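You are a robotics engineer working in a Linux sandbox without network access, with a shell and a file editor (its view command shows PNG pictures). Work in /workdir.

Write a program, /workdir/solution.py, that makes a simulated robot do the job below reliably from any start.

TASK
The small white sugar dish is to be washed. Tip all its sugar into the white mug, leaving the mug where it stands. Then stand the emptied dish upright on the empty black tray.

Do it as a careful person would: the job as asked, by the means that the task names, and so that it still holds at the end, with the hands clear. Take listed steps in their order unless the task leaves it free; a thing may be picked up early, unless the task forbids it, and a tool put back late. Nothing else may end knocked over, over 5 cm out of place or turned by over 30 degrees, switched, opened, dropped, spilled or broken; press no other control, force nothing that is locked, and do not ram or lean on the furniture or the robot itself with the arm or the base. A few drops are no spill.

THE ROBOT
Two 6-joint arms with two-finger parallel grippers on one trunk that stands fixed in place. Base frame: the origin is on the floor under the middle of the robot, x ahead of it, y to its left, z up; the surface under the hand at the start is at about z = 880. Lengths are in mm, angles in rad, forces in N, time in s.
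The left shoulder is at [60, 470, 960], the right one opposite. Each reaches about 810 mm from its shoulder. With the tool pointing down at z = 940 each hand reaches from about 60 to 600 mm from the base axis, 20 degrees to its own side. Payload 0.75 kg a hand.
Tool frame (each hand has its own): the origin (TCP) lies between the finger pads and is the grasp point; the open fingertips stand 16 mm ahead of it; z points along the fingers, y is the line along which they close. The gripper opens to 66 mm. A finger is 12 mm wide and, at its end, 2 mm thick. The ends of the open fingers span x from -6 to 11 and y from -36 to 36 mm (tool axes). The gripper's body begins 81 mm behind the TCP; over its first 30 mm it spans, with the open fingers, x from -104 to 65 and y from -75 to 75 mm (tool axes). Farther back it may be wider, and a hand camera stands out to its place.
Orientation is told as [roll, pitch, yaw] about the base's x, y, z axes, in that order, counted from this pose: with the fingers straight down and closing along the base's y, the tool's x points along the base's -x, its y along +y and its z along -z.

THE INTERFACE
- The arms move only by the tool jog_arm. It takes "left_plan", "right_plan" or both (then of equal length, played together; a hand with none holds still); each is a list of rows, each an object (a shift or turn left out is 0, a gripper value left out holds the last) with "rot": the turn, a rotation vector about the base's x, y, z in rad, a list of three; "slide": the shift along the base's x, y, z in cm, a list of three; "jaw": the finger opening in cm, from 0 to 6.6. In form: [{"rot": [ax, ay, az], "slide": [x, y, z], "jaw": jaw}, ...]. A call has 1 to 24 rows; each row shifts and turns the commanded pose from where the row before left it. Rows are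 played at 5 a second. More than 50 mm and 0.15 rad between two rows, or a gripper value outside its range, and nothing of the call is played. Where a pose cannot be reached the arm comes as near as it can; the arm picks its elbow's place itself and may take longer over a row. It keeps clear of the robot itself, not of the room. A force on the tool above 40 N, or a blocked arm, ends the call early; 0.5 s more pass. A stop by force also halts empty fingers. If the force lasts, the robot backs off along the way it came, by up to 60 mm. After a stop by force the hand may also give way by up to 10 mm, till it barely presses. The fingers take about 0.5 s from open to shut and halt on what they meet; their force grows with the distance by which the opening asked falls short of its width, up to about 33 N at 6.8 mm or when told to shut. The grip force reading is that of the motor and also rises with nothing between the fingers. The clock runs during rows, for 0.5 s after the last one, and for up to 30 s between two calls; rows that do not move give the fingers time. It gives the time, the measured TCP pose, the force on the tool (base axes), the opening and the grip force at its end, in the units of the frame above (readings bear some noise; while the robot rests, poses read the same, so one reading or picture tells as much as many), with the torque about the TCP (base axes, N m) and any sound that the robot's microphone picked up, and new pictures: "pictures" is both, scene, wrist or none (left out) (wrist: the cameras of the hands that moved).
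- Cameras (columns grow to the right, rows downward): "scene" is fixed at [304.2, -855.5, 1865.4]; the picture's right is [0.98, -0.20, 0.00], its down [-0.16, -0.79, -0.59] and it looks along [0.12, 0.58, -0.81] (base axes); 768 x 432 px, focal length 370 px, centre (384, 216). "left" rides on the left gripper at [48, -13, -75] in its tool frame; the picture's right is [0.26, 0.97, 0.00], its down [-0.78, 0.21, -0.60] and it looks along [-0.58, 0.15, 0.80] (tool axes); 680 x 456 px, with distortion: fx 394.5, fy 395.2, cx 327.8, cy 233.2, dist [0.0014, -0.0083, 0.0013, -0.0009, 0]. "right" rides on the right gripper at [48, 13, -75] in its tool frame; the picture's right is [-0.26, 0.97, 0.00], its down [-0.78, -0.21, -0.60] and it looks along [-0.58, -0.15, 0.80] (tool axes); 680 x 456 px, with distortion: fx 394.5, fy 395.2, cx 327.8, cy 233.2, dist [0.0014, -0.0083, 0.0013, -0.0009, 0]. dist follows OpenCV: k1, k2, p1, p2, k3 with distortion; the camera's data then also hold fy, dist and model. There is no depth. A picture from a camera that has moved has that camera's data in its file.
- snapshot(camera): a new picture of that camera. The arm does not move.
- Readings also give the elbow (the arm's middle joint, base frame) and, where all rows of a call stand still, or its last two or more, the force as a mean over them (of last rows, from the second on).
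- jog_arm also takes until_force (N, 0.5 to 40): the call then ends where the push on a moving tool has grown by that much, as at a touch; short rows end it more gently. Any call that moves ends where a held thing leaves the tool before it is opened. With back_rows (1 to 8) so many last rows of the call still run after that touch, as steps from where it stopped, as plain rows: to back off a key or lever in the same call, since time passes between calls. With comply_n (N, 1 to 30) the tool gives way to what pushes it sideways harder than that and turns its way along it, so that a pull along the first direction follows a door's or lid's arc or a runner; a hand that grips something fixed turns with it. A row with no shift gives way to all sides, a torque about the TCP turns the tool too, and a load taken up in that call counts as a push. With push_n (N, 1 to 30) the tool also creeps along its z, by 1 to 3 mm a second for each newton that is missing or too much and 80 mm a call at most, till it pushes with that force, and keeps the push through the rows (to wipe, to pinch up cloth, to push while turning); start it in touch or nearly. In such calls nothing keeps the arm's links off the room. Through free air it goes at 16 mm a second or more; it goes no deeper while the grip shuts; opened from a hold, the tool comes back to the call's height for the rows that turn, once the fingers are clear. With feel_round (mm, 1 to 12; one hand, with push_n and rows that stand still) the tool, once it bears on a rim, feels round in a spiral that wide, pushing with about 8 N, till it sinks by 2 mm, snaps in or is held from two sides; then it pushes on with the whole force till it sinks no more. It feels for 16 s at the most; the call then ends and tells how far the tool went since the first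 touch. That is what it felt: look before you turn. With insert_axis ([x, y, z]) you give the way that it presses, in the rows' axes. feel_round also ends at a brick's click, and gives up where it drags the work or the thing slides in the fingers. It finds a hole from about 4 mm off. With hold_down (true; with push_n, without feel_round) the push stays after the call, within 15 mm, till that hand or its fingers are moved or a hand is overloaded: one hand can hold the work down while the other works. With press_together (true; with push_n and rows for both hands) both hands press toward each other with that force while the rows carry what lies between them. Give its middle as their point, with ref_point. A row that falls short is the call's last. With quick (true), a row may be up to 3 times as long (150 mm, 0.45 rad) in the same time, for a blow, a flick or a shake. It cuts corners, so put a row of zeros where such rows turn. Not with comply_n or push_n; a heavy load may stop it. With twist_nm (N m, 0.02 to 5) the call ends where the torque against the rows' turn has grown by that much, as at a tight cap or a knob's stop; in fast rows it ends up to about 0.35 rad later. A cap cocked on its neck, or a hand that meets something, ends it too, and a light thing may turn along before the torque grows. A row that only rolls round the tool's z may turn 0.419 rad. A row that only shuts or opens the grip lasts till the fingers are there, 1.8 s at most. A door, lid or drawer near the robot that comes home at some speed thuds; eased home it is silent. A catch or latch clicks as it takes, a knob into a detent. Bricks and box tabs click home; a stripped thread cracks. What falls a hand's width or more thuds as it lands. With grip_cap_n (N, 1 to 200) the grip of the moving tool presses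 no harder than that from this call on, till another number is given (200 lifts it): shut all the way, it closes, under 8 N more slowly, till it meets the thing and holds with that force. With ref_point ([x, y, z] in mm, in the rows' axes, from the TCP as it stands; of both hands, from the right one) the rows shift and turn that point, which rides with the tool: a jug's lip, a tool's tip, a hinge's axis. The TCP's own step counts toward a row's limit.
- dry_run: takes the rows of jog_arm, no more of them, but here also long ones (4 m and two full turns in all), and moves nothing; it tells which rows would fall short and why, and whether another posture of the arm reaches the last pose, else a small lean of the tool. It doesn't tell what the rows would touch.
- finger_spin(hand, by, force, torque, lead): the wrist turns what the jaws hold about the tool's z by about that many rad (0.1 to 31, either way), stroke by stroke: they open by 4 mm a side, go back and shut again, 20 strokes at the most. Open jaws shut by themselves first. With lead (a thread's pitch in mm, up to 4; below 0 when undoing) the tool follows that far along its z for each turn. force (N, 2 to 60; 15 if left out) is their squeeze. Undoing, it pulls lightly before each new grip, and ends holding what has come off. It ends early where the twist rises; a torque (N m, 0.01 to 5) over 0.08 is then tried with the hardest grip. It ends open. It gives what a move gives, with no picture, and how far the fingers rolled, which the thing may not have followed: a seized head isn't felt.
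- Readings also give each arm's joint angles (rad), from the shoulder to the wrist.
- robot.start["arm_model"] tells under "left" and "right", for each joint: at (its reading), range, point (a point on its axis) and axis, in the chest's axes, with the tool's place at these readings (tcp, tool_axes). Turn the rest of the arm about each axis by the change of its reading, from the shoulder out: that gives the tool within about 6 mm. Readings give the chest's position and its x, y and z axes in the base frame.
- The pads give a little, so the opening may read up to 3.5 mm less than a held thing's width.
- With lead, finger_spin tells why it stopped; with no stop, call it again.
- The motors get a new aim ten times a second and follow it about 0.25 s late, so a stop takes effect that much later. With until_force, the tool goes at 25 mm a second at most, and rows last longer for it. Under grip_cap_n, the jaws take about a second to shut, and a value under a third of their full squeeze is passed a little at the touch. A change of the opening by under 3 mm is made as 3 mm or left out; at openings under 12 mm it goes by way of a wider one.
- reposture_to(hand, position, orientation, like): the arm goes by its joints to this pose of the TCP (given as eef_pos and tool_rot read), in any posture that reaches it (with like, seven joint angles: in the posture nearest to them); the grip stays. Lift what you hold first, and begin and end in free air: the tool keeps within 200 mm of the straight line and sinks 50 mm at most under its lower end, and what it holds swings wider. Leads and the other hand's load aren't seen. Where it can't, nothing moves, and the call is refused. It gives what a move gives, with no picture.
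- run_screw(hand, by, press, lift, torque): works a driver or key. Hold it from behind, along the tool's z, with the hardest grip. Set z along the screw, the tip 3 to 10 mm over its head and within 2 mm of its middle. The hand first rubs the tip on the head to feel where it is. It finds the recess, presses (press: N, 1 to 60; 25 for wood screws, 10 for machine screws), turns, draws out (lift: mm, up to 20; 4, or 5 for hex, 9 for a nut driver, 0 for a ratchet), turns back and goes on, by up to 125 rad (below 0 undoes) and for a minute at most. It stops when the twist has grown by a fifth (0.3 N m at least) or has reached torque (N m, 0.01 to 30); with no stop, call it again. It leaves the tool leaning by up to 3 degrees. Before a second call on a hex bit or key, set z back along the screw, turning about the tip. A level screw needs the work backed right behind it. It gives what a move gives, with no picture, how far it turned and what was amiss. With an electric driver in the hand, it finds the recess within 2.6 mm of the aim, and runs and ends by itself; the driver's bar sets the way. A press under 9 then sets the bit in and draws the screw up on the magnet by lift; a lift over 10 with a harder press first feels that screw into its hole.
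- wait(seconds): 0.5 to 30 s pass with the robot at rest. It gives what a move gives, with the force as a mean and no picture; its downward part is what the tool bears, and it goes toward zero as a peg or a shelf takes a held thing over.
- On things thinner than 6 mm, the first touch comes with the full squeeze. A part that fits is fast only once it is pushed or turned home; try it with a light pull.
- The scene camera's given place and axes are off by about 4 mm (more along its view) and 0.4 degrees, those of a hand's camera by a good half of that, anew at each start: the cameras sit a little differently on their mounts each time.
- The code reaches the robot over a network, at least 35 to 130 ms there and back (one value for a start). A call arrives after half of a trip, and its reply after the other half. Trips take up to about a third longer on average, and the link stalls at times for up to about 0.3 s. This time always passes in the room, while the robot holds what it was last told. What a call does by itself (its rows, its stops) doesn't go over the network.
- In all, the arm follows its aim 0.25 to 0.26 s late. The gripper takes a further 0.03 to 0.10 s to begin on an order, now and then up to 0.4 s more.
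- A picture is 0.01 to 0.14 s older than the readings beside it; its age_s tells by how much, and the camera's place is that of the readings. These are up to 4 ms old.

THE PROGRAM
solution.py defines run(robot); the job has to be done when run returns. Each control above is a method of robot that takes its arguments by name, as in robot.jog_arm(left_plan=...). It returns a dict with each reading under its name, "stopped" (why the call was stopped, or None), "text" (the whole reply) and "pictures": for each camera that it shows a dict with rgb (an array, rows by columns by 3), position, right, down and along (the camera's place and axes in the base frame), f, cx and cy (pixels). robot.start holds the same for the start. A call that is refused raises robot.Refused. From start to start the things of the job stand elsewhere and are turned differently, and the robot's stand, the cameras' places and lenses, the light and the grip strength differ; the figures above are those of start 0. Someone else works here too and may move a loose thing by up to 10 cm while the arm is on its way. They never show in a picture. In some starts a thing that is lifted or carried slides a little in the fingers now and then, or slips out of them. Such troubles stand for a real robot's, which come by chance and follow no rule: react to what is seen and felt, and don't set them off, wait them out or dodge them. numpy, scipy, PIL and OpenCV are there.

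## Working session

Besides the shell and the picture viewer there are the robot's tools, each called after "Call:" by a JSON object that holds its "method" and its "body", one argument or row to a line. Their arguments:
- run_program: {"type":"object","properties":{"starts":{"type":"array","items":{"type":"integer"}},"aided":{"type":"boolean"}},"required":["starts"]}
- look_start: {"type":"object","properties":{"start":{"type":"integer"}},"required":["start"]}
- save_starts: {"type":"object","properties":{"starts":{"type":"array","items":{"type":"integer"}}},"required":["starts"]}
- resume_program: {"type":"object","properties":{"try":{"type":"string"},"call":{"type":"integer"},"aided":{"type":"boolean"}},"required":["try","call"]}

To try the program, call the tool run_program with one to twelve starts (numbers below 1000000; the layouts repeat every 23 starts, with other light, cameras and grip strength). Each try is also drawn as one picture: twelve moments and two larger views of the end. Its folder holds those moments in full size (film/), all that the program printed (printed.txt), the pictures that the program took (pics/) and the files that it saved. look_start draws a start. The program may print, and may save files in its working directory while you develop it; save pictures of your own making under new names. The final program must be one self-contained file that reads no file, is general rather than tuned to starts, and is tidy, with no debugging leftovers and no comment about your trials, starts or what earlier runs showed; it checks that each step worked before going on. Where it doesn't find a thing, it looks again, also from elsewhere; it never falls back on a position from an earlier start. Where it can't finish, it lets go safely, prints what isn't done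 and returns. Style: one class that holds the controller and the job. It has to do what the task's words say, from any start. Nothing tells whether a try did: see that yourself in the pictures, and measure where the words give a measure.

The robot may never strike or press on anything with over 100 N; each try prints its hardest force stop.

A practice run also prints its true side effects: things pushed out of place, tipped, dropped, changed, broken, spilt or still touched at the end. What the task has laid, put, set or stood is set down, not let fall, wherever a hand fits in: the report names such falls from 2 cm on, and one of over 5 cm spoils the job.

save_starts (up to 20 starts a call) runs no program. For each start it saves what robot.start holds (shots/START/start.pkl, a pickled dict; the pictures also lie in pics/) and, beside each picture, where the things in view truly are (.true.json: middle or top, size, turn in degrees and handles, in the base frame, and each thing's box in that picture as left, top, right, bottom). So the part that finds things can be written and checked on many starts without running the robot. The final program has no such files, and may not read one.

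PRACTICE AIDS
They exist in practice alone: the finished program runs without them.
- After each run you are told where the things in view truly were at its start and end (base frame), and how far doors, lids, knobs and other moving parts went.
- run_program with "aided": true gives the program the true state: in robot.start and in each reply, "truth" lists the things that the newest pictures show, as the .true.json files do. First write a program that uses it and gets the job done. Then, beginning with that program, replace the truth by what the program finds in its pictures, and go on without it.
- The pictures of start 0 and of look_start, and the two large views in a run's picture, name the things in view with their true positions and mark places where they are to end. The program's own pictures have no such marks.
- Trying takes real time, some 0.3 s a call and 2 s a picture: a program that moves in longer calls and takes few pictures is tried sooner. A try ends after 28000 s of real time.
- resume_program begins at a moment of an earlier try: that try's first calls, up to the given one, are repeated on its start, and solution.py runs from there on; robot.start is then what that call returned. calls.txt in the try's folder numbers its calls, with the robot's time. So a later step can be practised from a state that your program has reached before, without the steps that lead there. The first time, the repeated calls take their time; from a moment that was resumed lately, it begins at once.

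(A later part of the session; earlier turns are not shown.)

```bash
cd /workdir; ls; ls dev runs; wc -l dev/*.py; cat dev/main.py
```

```text
dev
pics
runs
shots
solution.py
start0
dev:
ba.py
base.py
ctl.py
e1.py
e2.py
e3.py
layouts.py
main.py
show.py
t1.py
t2.py
t3.py
t4.py
t5.py
t6.py
t7.py
vis.py

runs:
003_start1
004_start1
004_start16
005_start1
005_start16
   90 dev/ba.py
   88 dev/base.py
   40 dev/ctl.py
   28 dev/e1.py
   24 dev/e2.py
   44 dev/e3.py
    7 dev/layouts.py
  456 dev/main.py
    8 dev/show.py
   38 dev/t1.py
   17 dev/t2.py
    8 dev/t3.py
   25 dev/t4.py
   30 dev/t5.py
   32 dev/t6.py
   17 dev/t7.py
   29 dev/vis.py
  981 total
"""Tip the sugar dish into the mug, then stand the dish on the black tray.

The dish is wider than the jaws, so it is pinched by its wall. Dish and mug are
found by their bright rims. Every rim that is seen updates one Kalman filter over
the places of the things, the dish's seat in the fingers, the joints' zero errors
and the cameras' mounting errors. Lengths are in mm, poses are 4 x 4 matrices.
"""
from itertools import product
from types import SimpleNamespace

import cv2
import numpy as np
from scipy.ndimage import gaussian_filter1d, map_coordinates, uniform_filter1d
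from scipy.spatial.transform import Rotation

X, Y, Z = np.eye(3)
HANDS = ("right", "left")
MIRROR = {"right": 1, "left": -1}
TOOL_DOWN = np.diag([-1.0, 1.0, -1.0])
TOOL_IN_LINK = np.array([[0.0, 0, 1], [0, 1, 0], [-1, 0, 0]])
JOINT_FRICTION = np.array([0.004, 0.014, 0.005, 0.003, 0.004, 0.003])
LEAST_ELBOW, LEAST_WRIST = 0.62, 0.3  # straighter than this, a joint is near its singularity

# The hand as boxes (x, y and z ranges in the tool frame), and a finger as two convex pieces.
HAND_BOXES = [(-8, 12, -20, 20, -15, 16), (-16, 20, -36, 36, -50, -15),
              (-24, 28, -55, 55, -81, -50), (-33, 35, -75, 75, -112, -81),
              (-106, -30, -23, 23, -132, -81), (35, 65, -26, 26, -100, -66),
              (-35, 35, -40, 40, -240, -112)]
FINGER_PIECES = [[(3, -1, 17), (11, -1, 17), (11, 3, 17), (3, -1, -45), (-37, 13, -45), (25, 27, -45)],
                 [(3, -1, -53), (19, 18, -35), (23, 35, -36), (7, 44, -35), (22, -1, -70),
                  (22, 27, -70), (-20, -1, -60), (-20, 30, -60)]]
ARM_RADIUS = 42

TABLE_Z = 880.0
# Outer radius and width of the rim, height, and the outline as (radius, depth under the rim).
SHAPES = {"dish": SimpleNamespace(radius=43.3, band=2.3, height=45, outline=[(43.3, 0), (39.5, 33), (25, 45)]),
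          "mug": SimpleNamespace(radius=37.2, band=3.7, height=88, outline=[(37.2, 0), (37, 84), (34, 88)])}
HANDLE_REACH, HANDLE_TOP = 72, 80
TRAY_SIZE, TRAY_RIM, TRAY_FLOOR = np.array([328.0, 267.0]), 18, 4

GRIP_LEAN, GRIP_DEPTH, WALL_FLARE = np.radians(33), 10, 0.11
JAW_OPEN, JAW_ASTRIDE = 66, 28
HOVER = 70
# Tilt in degrees against the height of the pouring lip over the mug's rim.
LIP_HEIGHT = ([0, 30, 45, 60, 75, 90, 100], [65, 56, 46, 34, 23, 14, 11])
LIP_SETBACK = 10
TILT_AIMED, TILT_EMPTY, TILT_MOST = 56, 121, 131


def turn(vector):
    return cv2.Rodrigues(np.asarray(vector, float))[0]


def turn_vector(rot):
    return Rotation.from_matrix(rot).as_rotvec()


def pose(rot=np.eye(3), at=(0, 0, 0)):
    result = np.eye(4)
    result[:3, :3], result[:3, 3] = rot, at
    return result


def inverse(frame):
    return pose(frame[:3, :3].T, -frame[:3, :3].T @ frame[:3, 3])


def carry(frame, points):
    return np.asarray(points, float) @ frame[:3, :3].T + frame[:3, 3]


def shifted(frame, shift, spin=(0, 0, 0)):
    """The frame moved, and turned about its own origin, along the base's axes."""
    return pose(turn(spin) @ frame[:3, :3], frame[:3, 3] + shift)


def gap(start, end):
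    """Shift and turn that lead from one frame to another."""
    return end[:3, 3] - start[:3, 3], turn_vector(end[:3, :3] @ start[:3, :3].T)


def line(start, end, step=25.0, angle_step=0.1):
    shift, spin = gap(start, end)
    count = int(max(1, np.ceil(np.linalg.norm(shift) / step), np.ceil(np.linalg.norm(spin) / angle_step)))
    return [shifted(start, shift * k / count, spin * k / count) for k in range(1, count + 1)]


def spokes(count):
    angle = np.arange(count) * 2 * np.pi / count
    return np.column_stack([np.cos(angle), np.sin(angle), np.zeros(count)])


def body_points(shape):
    return np.vstack([spokes(24) * radius - Z * depth for radius, depth in shape.outline])


def box_points(box, spacing):
    axes = [np.linspace(low, high, int((high - low) / spacing) + 2) for low, high in zip(box[::2], box[1::2])]
    return np.array(list(product(*axes)))


def jacobian(function, state):
    base = function(state)
    return base, np.stack([(function(state + step) - base) / 1e-4 for step in np.eye(len(state)) * 1e-4], -1)


def sample(image, pixels):
    return map_coordinates(image, [pixels[..., 1], pixels[..., 0]], order=1, mode="nearest")


def pixels_of(view, points):
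    """Picture places of points that are given in the camera's frame."""
    depth = np.maximum(points[..., 2], 3.0)
    x, y = points[..., 0] / depth, points[..., 1] / depth
    k1, k2, p1, p2, k3 = view.dist
    r = np.minimum(x * x + y * y, 2.0)
    gain = 1 + r * (k1 + r * (k2 + r * k3))
    bent = [x * gain + 2 * p1 * x * y + p2 * (r + 2 * x * x), y * gain + p1 * (r + 2 * y * y) + 2 * p2 * x * y]
    return np.stack(bent, -1) * view.focal + view.centre


def rays_of(view, pixels):
    matrix = np.array([[view.focal[0], 0, view.centre[0]], [0, view.focal[1], view.centre[1]], [0, 0, 1]])
    flat = cv2.undistortPoints(pixels.reshape(-1, 1, 2), matrix, view.dist).reshape(-1, 2)
    return np.column_stack([flat, np.ones(len(flat))])


HAND_POINTS = np.vstack([box_points(box, 25) for box in HAND_BOXES])


class SugarDishJob:
    """The controller of both arms and the job that it does with them."""

    def __init__(self, robot):
        self.robot = robot
        self.reading = robot.start
        self.random = np.random.default_rng(0)
        self.arms = {hand: self.describe_arm(hand) for hand in HANDS}
        self.holder = None
        self.tray = None
        self.seen = set()
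        self.emptied = False

        mount = [1.6] * 3 + [0.003] * 3
        joints = [0.008, 0.012, 0.012, 0.015, 0.015, 0.08]
        spreads = {"right": joints, "left": joints, "right mount": mount, "left mount": mount,
                   "scene mount": [3, 3, 7] + [0.006] * 3, "table": [3],
                   "dish": [1, 1, 0.3], "mug": [1, 1, 0.3], "seat": [1, 1, 1, 0.01, 0.01]}
        ends = np.cumsum([len(spread) for spread in spreads.values()])
        self.slot = {name: slice(end - len(spreads[name]), end) for name, end in zip(spreads, ends)}
        self.state = np.zeros(ends[-1])
        self.covariance = np.diag(np.concatenate(list(spreads.values())) ** 2)
        self.grip = np.eye(4)

    # ------------------------------------------------------------------ kinematics

    def describe_arm(self, hand):
        model = self.reading["arm_model"][hand]
        point = np.array(model["point"], float) + self.reading["chest position"]
        upper = point[3] - point[1]
        outward = turn(Z * MIRROR[hand] * model["at"][0]) @ X
        low, high = np.delete(np.array(model["range"]), 2, 0).T
        low[2], low[4] = LEAST_ELBOW, LEAST_WRIST
        tool = self.read_pose(hand)
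        return SimpleNamespace(
            shoulder=point[1], upper=np.linalg.norm(upper), fore=np.linalg.norm(point[5] - point[3]),
            crank=np.arctan2(upper @ outward, upper[2]) - model["at"][1],
            hand=np.linalg.norm(np.array(model["tcp"]) - model["point"][5]), low=low, high=high,
            lens=inverse(tool) @ self.picture_pose(self.reading["pictures"][hand]),
            command=tool, lead=np.zeros(6), heading=np.zeros(6))

    def read_pose(self, hand):
        rot = Rotation.from_euler("xyz", self.reading[f"{hand}_tool_rot"]).as_matrix()
        return pose(rot @ TOOL_DOWN, self.reading[f"{hand}_eef_pos"])

    def links(self, hand, q):
        """Elbow, wrist and tool pose at these joint angles."""
        arm, sign = self.arms[hand], MIRROR[hand]
        swing = turn(Z * sign * q[0])
        elbow = arm.shoulder + swing @ turn(Y * (q[1] + arm.crank)) @ Z * arm.upper
        fore = swing @ turn(Y * (q[1] + q[2] - np.pi / 2))
        wrist = elbow + fore[:, 0] * arm.fore
        rot = fore @ turn(X * sign * q[3]) @ turn(Y * q[4]) @ turn(X * sign * q[5]) @ TOOL_IN_LINK
        return elbow, wrist, pose(rot, wrist + rot[:, 2] * arm.hand)

    def joints_for(self, hand, tool):
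        """Joint angles for a tool pose; the elbow comes out straight where it is out of reach."""
        arm, sign = self.arms[hand], MIRROR[hand]
        wrist = tool[:3, 3] - tool[:3, 2] * arm.hand - arm.shoulder
        swing = np.arctan2(wrist[1], wrist[0])
        cosine = (wrist @ wrist - arm.upper ** 2 - arm.fore ** 2) / (2 * arm.upper * arm.fore)
        bend = np.arccos(np.clip(cosine, -1, 1))
        rise = (np.arctan2(np.hypot(*wrist[:2]), wrist[2])
                - np.arctan2(arm.fore * np.sin(bend), arm.upper + arm.fore * np.cos(bend)))
        rest = (turn(Z * swing) @ turn(Y * (rise + bend - np.pi / 2))).T @ tool[:3, :3] @ TOOL_IN_LINK.T
        return np.array([sign * swing, rise - arm.crank, bend + arm.crank,
                         sign * np.arctan2(rest[1, 0], -rest[2, 0]), np.arccos(np.clip(rest[0, 0], -1, 1)),
                         sign * np.arctan2(rest[0, 1], rest[0, 2])])

    def motors(self, hand):
        return self.joints_for(hand, self.read_pose(hand))

    def motors_for(self, hand, tool):
        return self.joints_for(hand, tool) - self.state[self.slot[hand]]

    def tool(self, hand):
        """Where the tool truly is."""
        return self.links(hand, self.motors(hand) + self.state[self.slot[hand]])[2]

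    def bearing(self, hand, place):
        return np.arctan2(*(place[:2] - self.arms[hand].shoulder[:2])[::-1])

    # ------------------------------------------------------------------ the estimate

    def restart(self, name, value, spread):
        """Forget what was known of one part of the state."""
        slot = self.slot[name]
        self.state[slot] = value
        self.covariance[slot, :] = self.covariance[:, slot] = 0
        self.loosen(name, spread)

    def loosen(self, name, spread):
        slot = self.slot[name]
        self.covariance[slot, slot] += np.eye(slot.stop - slot.start) * np.square(spread)

    def table(self):
        return TABLE_Z + self.state[self.slot["table"]][0]

    def seat(self, state=None):
        """The dish's rim in the frame of the tool that holds it."""
        seat = (self.state if state is None else state)[self.slot["seat"]]
        return self.grip @ pose(turn([seat[3], seat[4], 0]), seat[:3])

    def rim(self, thing, state=None, motors=None):
        """Frame in the middle of a thing's rim, with z out of its mouth."""
        state = self.state if state is None else state
        if thing == "dish" and self.holder:
            q = motors[self.holder] if motors else self.motors(self.holder)
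            return self.links(self.holder, q + state[self.slot[self.holder]])[2] @ self.seat(state)
        level = TABLE_Z + state[self.slot["table"]][0] + SHAPES[thing].height
        return pose(at=state[self.slot[thing]] + Z * level)

    def place(self, thing):
        return self.rim(thing)[:3, 3]

    def camera(self, view, state=None):
        state = self.state if state is None else state
        error = state[self.slot[f"{view.name} mount"]]
        frame = view.frame
        if view.name in HANDS:
            q = view.motors[view.name] + state[self.slot[view.name]]
            frame = self.links(view.name, q)[2] @ self.arms[view.name].lens
        return frame @ pose(turn(error[3:]), error[:3])

    # ------------------------------------------------------------------ pictures

    @staticmethod
    def picture_pose(picture):
        axes = np.column_stack([picture["right"], picture["down"], picture["along"]])
        return pose(Rotation.from_matrix(axes).as_matrix(), picture["position"])

    def look(self, name):
        return self.view_of(name, self.robot.snapshot(camera=name)["pictures"][name])

    def view_of(self, name, picture):
        view = SimpleNamespace(
            name=name, rgb=picture["rgb"].astype(np.float32), frame=self.picture_pose(picture),
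            focal=np.array([picture["f"], picture.get("fy", picture["f"])]),
            centre=np.array([picture["cx"], picture["cy"]]), dist=np.array(picture.get("dist", np.zeros(5)), float),
            motors={hand: self.motors(hand) for hand in HANDS})
        if name in HANDS:
            view.motors[name] = self.joints_for(name, view.frame @ inverse(self.arms[name].lens))
        view.grey = view.rgb.mean(2)
        view.log = np.log(view.grey + 12)
        view.robot = self.robot_pieces(view)
        return view

    def robot_pieces(self, view):
        """The parts of the robot that may be in the way of a camera, as convex point sets."""
        pieces = []
        cube = box_points((-ARM_RADIUS, ARM_RADIUS) * 3, 999) * 0.8
        for hand in HANDS:
            elbow, wrist, tool = self.links(hand, view.motors[hand] + self.state[self.slot[hand]])
            half = Y * self.reading[f"{hand}_width"] / 2
            pieces += [carry(tool, (piece + half) * [1, sign, 1]) for piece in FINGER_PIECES for sign in (1, -1)]
            if hand != view.name:
                pieces += [carry(tool, box_points(box, 999)) for box in HAND_BOXES[3:]]
                pieces += [np.vstack([cube + elbow, cube + end]) for end in (wrist, self.arms[hand].shoulder)]
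        return pieces

    def unhidden(self, view, wanted=None):
        """Mask of the pixels where neither the robot nor another vessel can hide the wanted thing."""
        eye = inverse(self.camera(view))
        pieces = list(view.robot)
        for thing in self.seen - {wanted}:
            rim = self.rim(thing, motors=view.motors)
            if wanted in self.seen:
                behind = self.rim(wanted, motors=view.motors)
                if np.linalg.norm((eye @ rim)[:3, 3]) > np.linalg.norm((eye @ behind)[:3, 3]):
                    continue
            pieces.append(carry(rim, body_points(SHAPES[thing])))
        hidden = np.zeros(view.grey.shape, np.uint8)
        for piece in pieces:
            points = carry(eye, piece)
            if np.mean(points[:, 2] > 0) > 0.7:
                corners = np.clip(pixels_of(view, points), -5000, 5000).astype(np.int32)
                cv2.fillConvexPoly(hidden, cv2.convexHull(corners), 1)
        hidden = cv2.dilate(hidden, np.ones((5, 5) if view.name == "scene" else (11, 11)))
        hidden[:3] = hidden[-3:] = hidden[:, :3] = hidden[:, -3:] = 1
        return 1 - hidden.astype(np.float32)

    def plan_view(self, view, images, height, middle, reach, pitch):
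        """The images as seen from straight above on a level plane, and the places of their cells."""
        steps = np.arange(-reach, reach + 1e-6, pitch)
        places = np.stack(np.meshgrid(middle[0] + steps, middle[1] + steps, [height], indexing="ij"), -1)[:, :, 0]
        pixels = pixels_of(view, carry(inverse(self.camera(view)), places)).astype(np.float32)
        return [cv2.remap(image, pixels[..., 0], pixels[..., 1], cv2.INTER_LINEAR, borderMode=cv2.BORDER_REPLICATE)
                for image in images], places

    # ------------------------------------------------------------------ rims

    def ring_candidates(self, view, thing, middle, reach, lift=0.0):
        """Places, best first, where a bright ring of the thing's size lies at its height."""
        shape, pitch = SHAPES[thing], 1.5
        radius, flank = shape.radius - shape.band / 2, shape.band / 2 + 3.6
        (grey, clear), places = self.plan_view(view, [view.log, self.unhidden(view, thing)],
                                               self.table() + lift + shape.height, middle, reach + 55, pitch)
        grey = cv2.GaussianBlur(grey, (0, 0), 0.7)
        margin = int(55 / pitch)

        def at(image, offset):
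            i, j = margin + np.rint(offset[:2] / pitch).astype(int)
            return image[i:i + len(image) - 2 * margin, j:j + len(image) - 2 * margin]

        total = count = 0
        for spoke in spokes(40):
            crest, shown = at(grey, spoke * radius), at(clear, spoke * radius)
            outer = np.tanh((crest - at(grey, spoke * (radius + flank))) / 0.15)
            inner = np.tanh((crest - at(grey, spoke * (radius - flank))) / 0.1)
            total, count = total + shown * (0.55 * outer + 0.45 * inner), count + shown
        score = total / np.maximum(count, 28)
        peaks = np.argwhere((score == cv2.dilate(score, np.ones((15, 15)))) & (score > 0.3))
        peaks = sorted(peaks, key=lambda peak: -score[tuple(peak)])[:5]
        return [(score[tuple(peak)], places[tuple(peak + margin)]) for peak in peaks]

    def body_match(self, view, thing, place):
        """How well the picture shows the thing's pale, plain wall ending where it should."""
        shape = SHAPES[thing]
        eye = self.camera(view)
        toward = (eye[:3, 3] - place) * [1, 1, 0]
        facing = spokes(48)
        facing = facing[facing @ toward > 0.35 * np.linalg.norm(toward)]
        radius, depth = shape.outline[1]

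        def colours(out, down):
            pixels = pixels_of(view, carry(inverse(eye), place + facing * out - Z * down))
            return np.log(np.stack([sample(view.rgb[..., k], pixels) for k in range(3)], -1) + 12)

        upper, lower = colours(radius, 0.45 * depth), colours(radius, 0.75 * depth)
        beyond = colours(radius + 8, shape.height + 6)
        plain = np.linalg.norm(upper - lower, axis=1)
        ending = np.linalg.norm(lower - beyond, axis=1)
        return float(np.mean(np.tanh((ending - plain) / 0.2)))

    def rim_edges(self, view, thing, state):
        """Points on the rim's outer and inner edge in the picture, as two closed curves."""
        shape = SHAPES[thing]
        frame = inverse(self.camera(view, state)) @ self.rim(thing, state, view.motors)
        rings = np.array([shape.radius, shape.radius - shape.band])[:, None, None] * spokes(120)
        return pixels_of(view, carry(frame, rings))

    @staticmethod
    def outward(curves):
        along = np.roll(curves, -1, -2) - np.roll(curves, 1, -2)
        normal = along[..., ::-1] * [1, -1] / (np.linalg.norm(along, axis=-1, keepdims=True) + 1e-9)
        return normal * np.sign(np.sum((curves - curves.mean(-2, keepdims=True)) * normal))

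    def align_rim(self, view, thing, clear):
        """The likely state whose rim runs best along the picture's edges."""
        curves, slope = jacobian(lambda state: self.rim_edges(view, thing, state), self.state)
        normal = self.outward(curves)
        near = np.all((curves > -40) & (curves < np.array(view.grey.shape[::-1]) + 40), axis=-1)
        if near.sum() < 20:
            return None
        band = np.median(np.linalg.norm(curves[0] - curves[1], axis=1)[near[0] | near[1]])
        curves, slope, normal = curves[near], slope[near], normal[near]
        root = np.linalg.cholesky(self.covariance + 1e-12 * np.eye(len(self.state)))
        modes = np.linalg.svd(np.einsum("na,nas->ns", normal, slope) @ root, full_matrices=False)[2][:5]
        basis = root @ modes.T
        motion = (slope @ basis).reshape(-1, 5)

        smooth = cv2.GaussianBlur(view.log, (0, 0), max(0.6, band / 10))
        gy, gx = np.gradient(smooth)
        double = np.column_stack([normal[:, 0] ** 2 - normal[:, 1] ** 2, 2 * normal[:, 0] * normal[:, 1]])
        elite, spread = np.zeros((1, 5)), 1.3
        for blur in np.array([3, 2, 1.3, 1]) * max(0.9, band / 6):
            a, b, energy = (cv2.GaussianBlur(part, (0, 0), blur)
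                            for part in (gx * gx - gy * gy, 2 * gx * gy, gx * gx + gy * gy))
            scale = clear / (energy + (0.03 / blur) ** 2)
            a, b = a * scale, b * scale
            trials = elite[self.random.integers(len(elite), size=4000)] + spread * self.random.normal(size=(4000, 5))
            trials = np.vstack([elite, trials])
            moved = np.rint(curves + (trials @ motion.T).reshape(len(trials), -1, 2)).astype(int)
            u, v = np.clip(moved[..., 0], 0, a.shape[1] - 1), np.clip(moved[..., 1], 0, a.shape[0] - 1)
            score = (a[v, u] * double[:, 0] + b[v, u] * double[:, 1]).mean(1) - 0.002 * np.sum(trials ** 2, axis=1)
            elite, spread = trials[np.argsort(-score)[:25]], spread * 0.35
        return self.state + basis @ elite[0]

    def fit_rim(self, view, thing):
        """Fit the state to the thing's rim in one picture; the estimate itself stays as it is."""
        shape = SHAPES[thing]
        clear = self.unhidden(view, thing)
        state = self.align_rim(view, thing, clear)
        if state is None:
            return None
        held = thing == "dish" and view.name == self.holder
        radii = np.array([shape.radius, shape.radius - shape.band])[:, None]
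        information = np.linalg.inv(self.covariance)
        for reach in (1.6, 1.0, 0.7, 0.5):
            curves = self.rim_edges(view, thing, state)
            normal = self.outward(curves)
            band = np.abs(np.sum((curves[0] - curves[1]) * normal[0], axis=1))
            shown = sample(clear, curves) > 0.99
            if shown.sum() < 24:
                return None
            width = reach * np.clip(0.45 * band, 2.2, 6)
            offsets = np.arange(-13, 13.1, 0.25)
            profile = sample(view.grey, curves[:, :, None] + offsets[:, None] * normal[:, :, None])
            profile = uniform_filter1d(profile, 3, axis=1, mode="wrap")
            rise = 4 * gaussian_filter1d(profile, 3, axis=2, order=1) * np.array([-1, 1])[:, None, None]
            rise = np.abs(rise) if held else rise
            peak = (rise >= np.roll(rise, 1, 2)) & (rise >= np.roll(rise, -1, 2))
            rise = rise * peak * (np.abs(offsets) <= width[:, None])
            found = curves + offsets[rise.argmax(2)][..., None] * normal
            contrast = rise.max(2) / (sample(view.grey, found) + 20)
            weight = shown * np.clip((contrast - 0.006) / 0.02, 0, 1)
            rays = rays_of(view, np.clip(found, -100, 900)).reshape(2, -1, 3)

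            def misses(trial):
                eye = inverse(self.rim(thing, trial, view.motors)) @ self.camera(view, trial)
                slant = rays @ eye[:3, :3].T
                hit = eye[:2, 3] - slant[..., :2] * eye[2, 3] / slant[..., 2:]
                return ((np.linalg.norm(hit, axis=-1) - radii) * band / shape.band).ravel()

            noise = 0.5 + 0.03 * np.median(band[shown[0] | shown[1]])
            for _ in range(2):
                miss, slope = jacobian(misses, state)
                trust = weight.ravel() / (1 + (miss / (2.5 * reach * noise)) ** 2) / (8 * noise ** 2)
                # Blur widens or narrows a rim as a whole, so its size is trusted less than its place.
                pull = np.diag(trust) - np.outer(trust, trust) / (trust.sum() + 1 / 0.35 ** 2)
                total = information + slope.T @ pull @ slope
                state = state - np.linalg.solve(total, information @ (state - self.state) + slope.T @ pull @ miss)
        agree = (weight.ravel() > 0.3) & (np.abs(misses(state)) < 1.6 * noise)
        change = state - self.state
        return SimpleNamespace(state=state, covariance=np.linalg.inv(total), shown=shown.mean(),
                               match=agree.sum() / shown.sum(), surprise=np.sqrt(change @ information @ change))
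```

```bash
cd /workdir; cat dev/base.py dev/ctl.py dev/e3.py; cat dev/layouts.py; cat dev/t7.py
```

```text
import numpy as np, pickle, cv2
from scipy.spatial.transform import Rotation as Rot
R0=np.diag([-1.,1,-1]); M=np.array([[0,0,1.],[0,1,0],[-1,0,0]])
def rv(v): return Rot.from_rotvec(np.asarray(v,float)).as_matrix()
def lg(R): return Rot.from_matrix(R).as_rotvec()
def Rx(a): return rv([a,0,0])
def Ry(a): return rv([0,a,0])
def Rz(a): return rv([0,0,a])
def rpy(r): return Rot.from_euler('xyz',r).as_matrix()@R0
def unit(v): v=np.asarray(v,float); return v/np.linalg.norm(v)
SH={'right':np.array([60,-470,960.]),'left':np.array([60,470,960.])}
SG={'right':1,'left':-1}
L1=np.hypot(300,60); A1=np.arctan2(60,300); L2=300.; L3=199.7
LO=np.array([-3.054,-1.815,0.035,-3.054,-1.833,-3.054]); HI=np.array([3.054,1.222,3.107,3.054,2.199,3.054])
def fk(h,q,full=False):
    s=SG[h]; B=Rz(s*q[0]); e=SH[h]+B@Ry(q[1])@[60,0,300.]
    F=B@Ry(q[1]+q[2]-np.pi/2); w=e+F[:,0]*L2
    R=F@Rx(s*q[3])@Ry(q[4])@Rx(s*q[5])@M
    if full: return w+R[:,2]*L3,R,e,w
    return w+R[:,2]*L3,R
def ik(h,p,R,near=None):
    s=SG[h]; w=p-R[:,2]*L3-SH[h]; q1=np.arctan2(w[1],w[0]); r=np.hypot(w[0],w[1]); d=np.linalg.norm(w)
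    c=(d*d-L1*L1-L2*L2)/(2*L1*L2)
    if abs(c)>1: return None
    b=np.arccos(c); u=np.arctan2(r,w[2])-np.arctan2(L2*np.sin(b),L1+L2*c)
    q2=u-A1; q3=b+A1
    F=Rz(q1)@Ry(q2+q3-np.pi/2); W=F.T@R@M.T
    q4,q5,q6=Rot.from_matrix(W).as_euler('XYX')
    wrap=lambda a:(a+np.pi)%(2*np.pi)-np.pi
    S=[np.array([s*q1,q2,q3,s*q4,q5,s*q6]),np.array([s*q1,q2,q3,wrap(s*q4+np.pi),-q5,wrap(s*q6+np.pi)])]
    if near is None: return S[0]
    return min(S,key=lambda q:np.abs(q-near).max())
def q6(r,h): q=r[h+'_joint angles']; return np.array(q[:2]+q[3:])
def tool(az,inc,roll=0.):
    "tool pointing inc from straight down toward azimuth az"
    return Rz(az)@Ry(-inc)@R0@Rz(roll)
class Arm:
    def __init__(s,robot):
        s.rb=robot; s.r=robot.start; s.log=[]; s.n=0
        s.cmd={h:s.pose(h) for h in SH}
    def pose(s,h): return np.array(s.r[h+'_eef_pos'],float),rpy(s.r[h+'_tool_rot'])
    def rows(s,h,poses,jaw=None):
        p,R=s.cmd[h]; out=[]
        for p1,R1 in poses:
            row={'slide':list((p1-p)/10),'rot':list(lg(R1@R.T))}
            if jaw is not None: row['jaw']=jaw/10
            out.append(row); p,R=p1,R1
        s.cmd[h]=(p,R); return out
    def line(s,h,p1,R1,step=30,astep=0.12):
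        p,R=s.cmd[h]; p1=np.array(p1,float); w=lg(R1@R.T)
        n=int(max(1,np.ceil(np.linalg.norm(p1-p)/step),np.ceil(np.linalg.norm(w)/astep)))
        return [(p+(p1-p)*k/n,rv(w*k/n)@R) for k in range(1,n+1)]
    def play(s,h,poses,jaw=None,tag='',pictures=None,**kw):
        for i in range(0,len(poses),24):
            k=dict(kw)
            if pictures and i+24>=len(poses): k['pictures']=pictures
            s.r=s.rb.jog_arm(**{h+'_plan':s.rows(h,poses[i:i+24],jaw)},**k)
            s.note(h,tag)
            if s.r['stopped']: break
        return s.r
    def go(s,h,p,R,jaw=None,step=30,astep=0.12,hold=2,**kw):
        L=s.line(h,p,R,step,astep); return s.play(h,L+[L[-1]]*hold,jaw,**kw)
    def note(s,h,tag):
        p,R=s.pose(h); c,C=s.cmd[h]
        print(f"{tag} t={s.r['t']} {h} p={p.round(1)} err={(p-c).round(1)} rot={np.degrees(lg(R@C.T)).round(1)} q={q6(s.r,h).round(2)} F={s.r[h+'_ft_force']} w={s.r[h+'_width']} g={s.r[h+'_grip_force']} stop={s.r['stopped']}")
        s.keep(tag)
    def keep(s,tag,r=None):
        r=dict(r or s.r); r['tag']=tag; r['cmd']=dict(s.cmd); s.log.append(r)
    def snap(s,cam,tag=''):
        r=s.rb.snapshot(camera=cam); s.keep(tag,r); return r
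    def save(s): pickle.dump(s.log,open('log.pkl','wb'))
def truth(r,name):
    T=r['truth']
    if isinstance(T,dict): T=T['things']
    for t in T:
        if t['name']==name: return t
def jline(h,q0,q1,step=30,astep=0.12):
    n=1
    while True:
        L=[fk(h,q0+(q1-q0)*k/n) for k in range(n+1)]
        if all(np.linalg.norm(a[0]-b[0])<=step and np.linalg.norm(lg(a[1]@b[1].T))<=astep for a,b in zip(L,L[1:])): return L[1:]
        n+=1
def jgo(A,h,q1,hold=2,step=30,astep=0.12,**kw):
    q0=ik(h,*A.cmd[h],q6(A.r,h)); L=jline(h,q0,np.array(q1),step,astep); return A.play(h,L+[L[-1]]*hold,**kw)
def true_xy(r,name):
    t=truth(r,name); c=np.array((t.get('centre') or t['top'])[:2],float)
    if name=='mug': a=np.radians(t['yaw']); c-=17*np.array([np.cos(a),np.sin(a)])
    return c
FR=np.array([0.004,0.014,0.005,0.003,0.004,0.003])
Z=np.array([0,0,1.])
class Ctl(Arm):
    def __init__(s,robot,dq):
        super().__init__(robot); s.dq=dq
        s.qc={h:s.q(h) for h in SH}; s.bias={h:np.zeros(6) for h in SH}; s.dirn={h:np.zeros(6) for h in SH}
    def q(s,h): return ik(h,*s.pose(h),q6(s.r,h))
    def true(s,h): return fk(h,s.q(h)+s.dq[h])
    def follow(s,h,poses,jaw=None,hold=0,**kw):
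        q=s.q(h); Q=[]; d=s.dirn[h].copy()
        for p,R in poses:
            q1=ik(h,p,R,q+s.dq[h])
            assert q1 is not None
            q1=q1-s.dq[h]; d=np.clip(d+(q1-q)/0.002,-1,1); q=q1
            Q.append(q+s.bias[h]+FR*d)
        L=[]; qc=s.qc[h]
        for q1 in Q: L+=jline(h,qc,q1,45,0.14); qc=q1
        r=s.play(h,L+[L[-1]]*hold,jaw,**kw)
        if r['stopped'] or 'out of reach' in r['text']:
            print([l for l in r['text'].split('\n') if not l.startswith('left')])
            s.qc[h]=s.q(h); s.cmd[h]=s.pose(h); s.bias[h]*=0; s.dirn[h]*=0
        else:
            s.qc[h]=qc; s.dirn[h]=d; s.bias[h]=qc-s.q(h)-FR*d
        p,R=s.true(h); print('     miss',(p-poses[-1][0]).round(1),np.degrees(lg(R@poses[-1][1].T)).round(1),'bias',(s.bias[h]*1000).round(0), 'dish',[(t['centre'],t['tilt'],t['yaw']) for t in r['truth'] if t['name']=='sugar dish'] if 'pictures' in kw else '')
        s.log[-1]['goal']=poses[-1]
        return r
    def move(s,h,p1,R1,step=25,astep=0.1,tol=None,**kw):
        p,R=s.true(h); w=lg(R1@R.T); p1=np.array(p1,float)
        n=int(max(1,np.ceil(np.linalg.norm(p1-p)/step),np.ceil(np.linalg.norm(w)/astep)))
        r=s.follow(h,[(p+(p1-p)*k/n,rv(w*k/n)@R) for k in range(1,n+1)],**kw)
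        for k in range(3):
            if tol is None or np.linalg.norm(s.true(h)[0]-p1)<tol: break
            r=s.follow(h,[(p1,R1)],**kw)
        return r
def grip_pose(a,side,depth,flare=0.11):
    "tool pose in the dish frame (rim centre, approach along +x)"
    R=Rx(side*flare)@Ry(-a)@R0
    up=Rx(side*flare)@Z
    p=np.array([0,-side*42.2,0])-up*depth
    return p,R
def run(robot):
    d=true_xy(robot.start,'sugar dish'); m=true_xy(robot.start,'mug'); tr=true_xy(robot.start,'black tray')
    s1=d[1]<0
    dq={'right':np.array([2,18,-10,-11,-14,131] if s1 else [-6,2,-5,14,-5,43])/1000,'left':np.zeros(6)}
    A=Ctl(robot,dq); h='right'; a=np.radians(25 if s1 else 40)
    try:
        # observer
        azl=np.arctan2(*(m-SH['left'][:2])[::-1]); R=tool(azl,0.4); cam=np.r_[m,985]-R@[-0.58,0.15,0.8]*400
        A.move('left',cam-R@[48,-13,-75],R,tag='obs')
        az=np.arctan2(*(d-SH[h][:2])[::-1])+0.25
        gp,gR=grip_pose(a,1,12)
        T=lambda c,D:(c+D@gp,D@gR)
        D=Rz(az); c=np.r_[d,925]
        p,R=T(c,D)
        A.move(h,p+Z*150,R,tag='above')
        A.move(h,p+Z*45,R,tag='pre',tol=2,pictures='both',jaw=30)
        A.move(h,p,R,step=8,tag='down',tol=2,pictures='both')
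        A.move(h,p,R,jaw=0,hold=5,tag='shut',pictures='both')
        A.snap('left','shutL')
        A.move(h,p+Z*20,R,step=5,tag='lift',pictures='both')
        A.move(h,p+Z*110,R,step=12,tag='lift2',pictures='both')
        A.snap('left','liftL')
        azm=np.arctan2(*(m-SH[h][:2])[::-1])-0.3
        phi=np.radians(70); lipd=np.array([np.cos(phi),np.sin(phi),0]); u=Rz(azm)@lipd
        def pour(th):
            D=rv(np.cross(Z,u)*th)@Rz(azm)
            lip=np.r_[m,968]-u*12+Z*np.interp(np.degrees(th),[0,30,60,90,130],[65,45,24,14,14])
            return T(lip-D@lipd*43,D)
        A.move(h,*pour(0),step=12,astep=0.05,tag='over',tol=3,pictures='both')
        A.snap('left','overL')
        for t0 in range(0,130,10):
            A.follow(h,[pour(np.radians(t0+k)) for k in (range(2,11,2) if t0<40 else range(1,11))],tag=f'pour{t0+10}',pictures='both')
            A.snap('left',f'pourL{t0+10}')
        A.follow(h,[pour(np.radians(t)) for t in range(125,-1,-5)],tag='back',pictures='both')
        A.snap('left','backL')
        azt=np.arctan2(*(tr-SH[h][:2])[::-1])-0.6
        p,R=T(np.r_[tr,929],Rz(azt))
        A.move(h,p+Z*100,R,tag='tray')
        A.move(h,p+Z*15,R,step=10,tag='low',tol=2,pictures='both')
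        for k in range(1,8): A.move(h,p+Z*(15-3*k),R,step=10,tag='set',hold=2,pictures='scene')
        A.move(h,*A.true(h),jaw=30,hold=4,tag='open',pictures='both')
        A.move(h,p+Z*60,R,step=10,tag='up',pictures='both')
        A.move(h,p+Z*150-R[:,2]*50,R,jaw=66,tag='up',pictures='both')
    finally: A.save()
import json,numpy as np
def layout(s):
    T={}
    for c in ['scene','left','right']:
        for t in json.load(open(f'/workdir/shots/{s}/pics/000_{c}.true.json'))['things']: T.setdefault(t['name'],t)
    m=np.array(T['mug']['centre'][:2]); a=np.radians(T['mug']['yaw'])
    return np.array(T['sugar dish']['centre'][:2]),m-17*np.array([np.cos(a),np.sin(a)]),np.array(T['black tray']['top'][:2]),T['black tray']['yaw']
import sys,pickle,time; sys.path.insert(0,'/workdir/dev')
from main import *
from layouts import layout
np.set_printoptions(linewidth=220,suppress=True,precision=2)
class R: pass
for s in range(63):
    r=R(); r.start=pickle.load(open(f'/workdir/shots/{s}/start.pkl','rb')); J=SugarDishJob(r)
    v=J.view_of('scene',r.start['pictures']['scene']); d,m,t,_=layout(s); o=f'{s:2d}'
    for th,tr in (('dish',d),('mug',m)):
        C=J.ring_candidates(v,th,(480,-20),400)
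        C=[(sc,J.body_match(v,th,p),np.linalg.norm(p[:2]-tr),p) for sc,p in C]
        good=[c for c in C if c[2]<25]; bad=[c for c in C if c[2]>=25]
        o+=f' | {th} '+(f'{good[0][0]:.2f} b{good[0][1]:5.2f} e{good[0][2]:3.0f}' if good else '----')
        if good:
            J.restart(th,[*good[0][3][:2],0],[8,8,.3]); f=J.fit_rim(v,th); o+=f' m{f.match:.2f} s{f.shown:.2f}' if f else ' none'
        if bad: b=max(bad,key=lambda c:c[0]+0.3*c[1]); o+=f' X {b[0]:.2f} b{b[1]:5.2f}'
    print(o)
```

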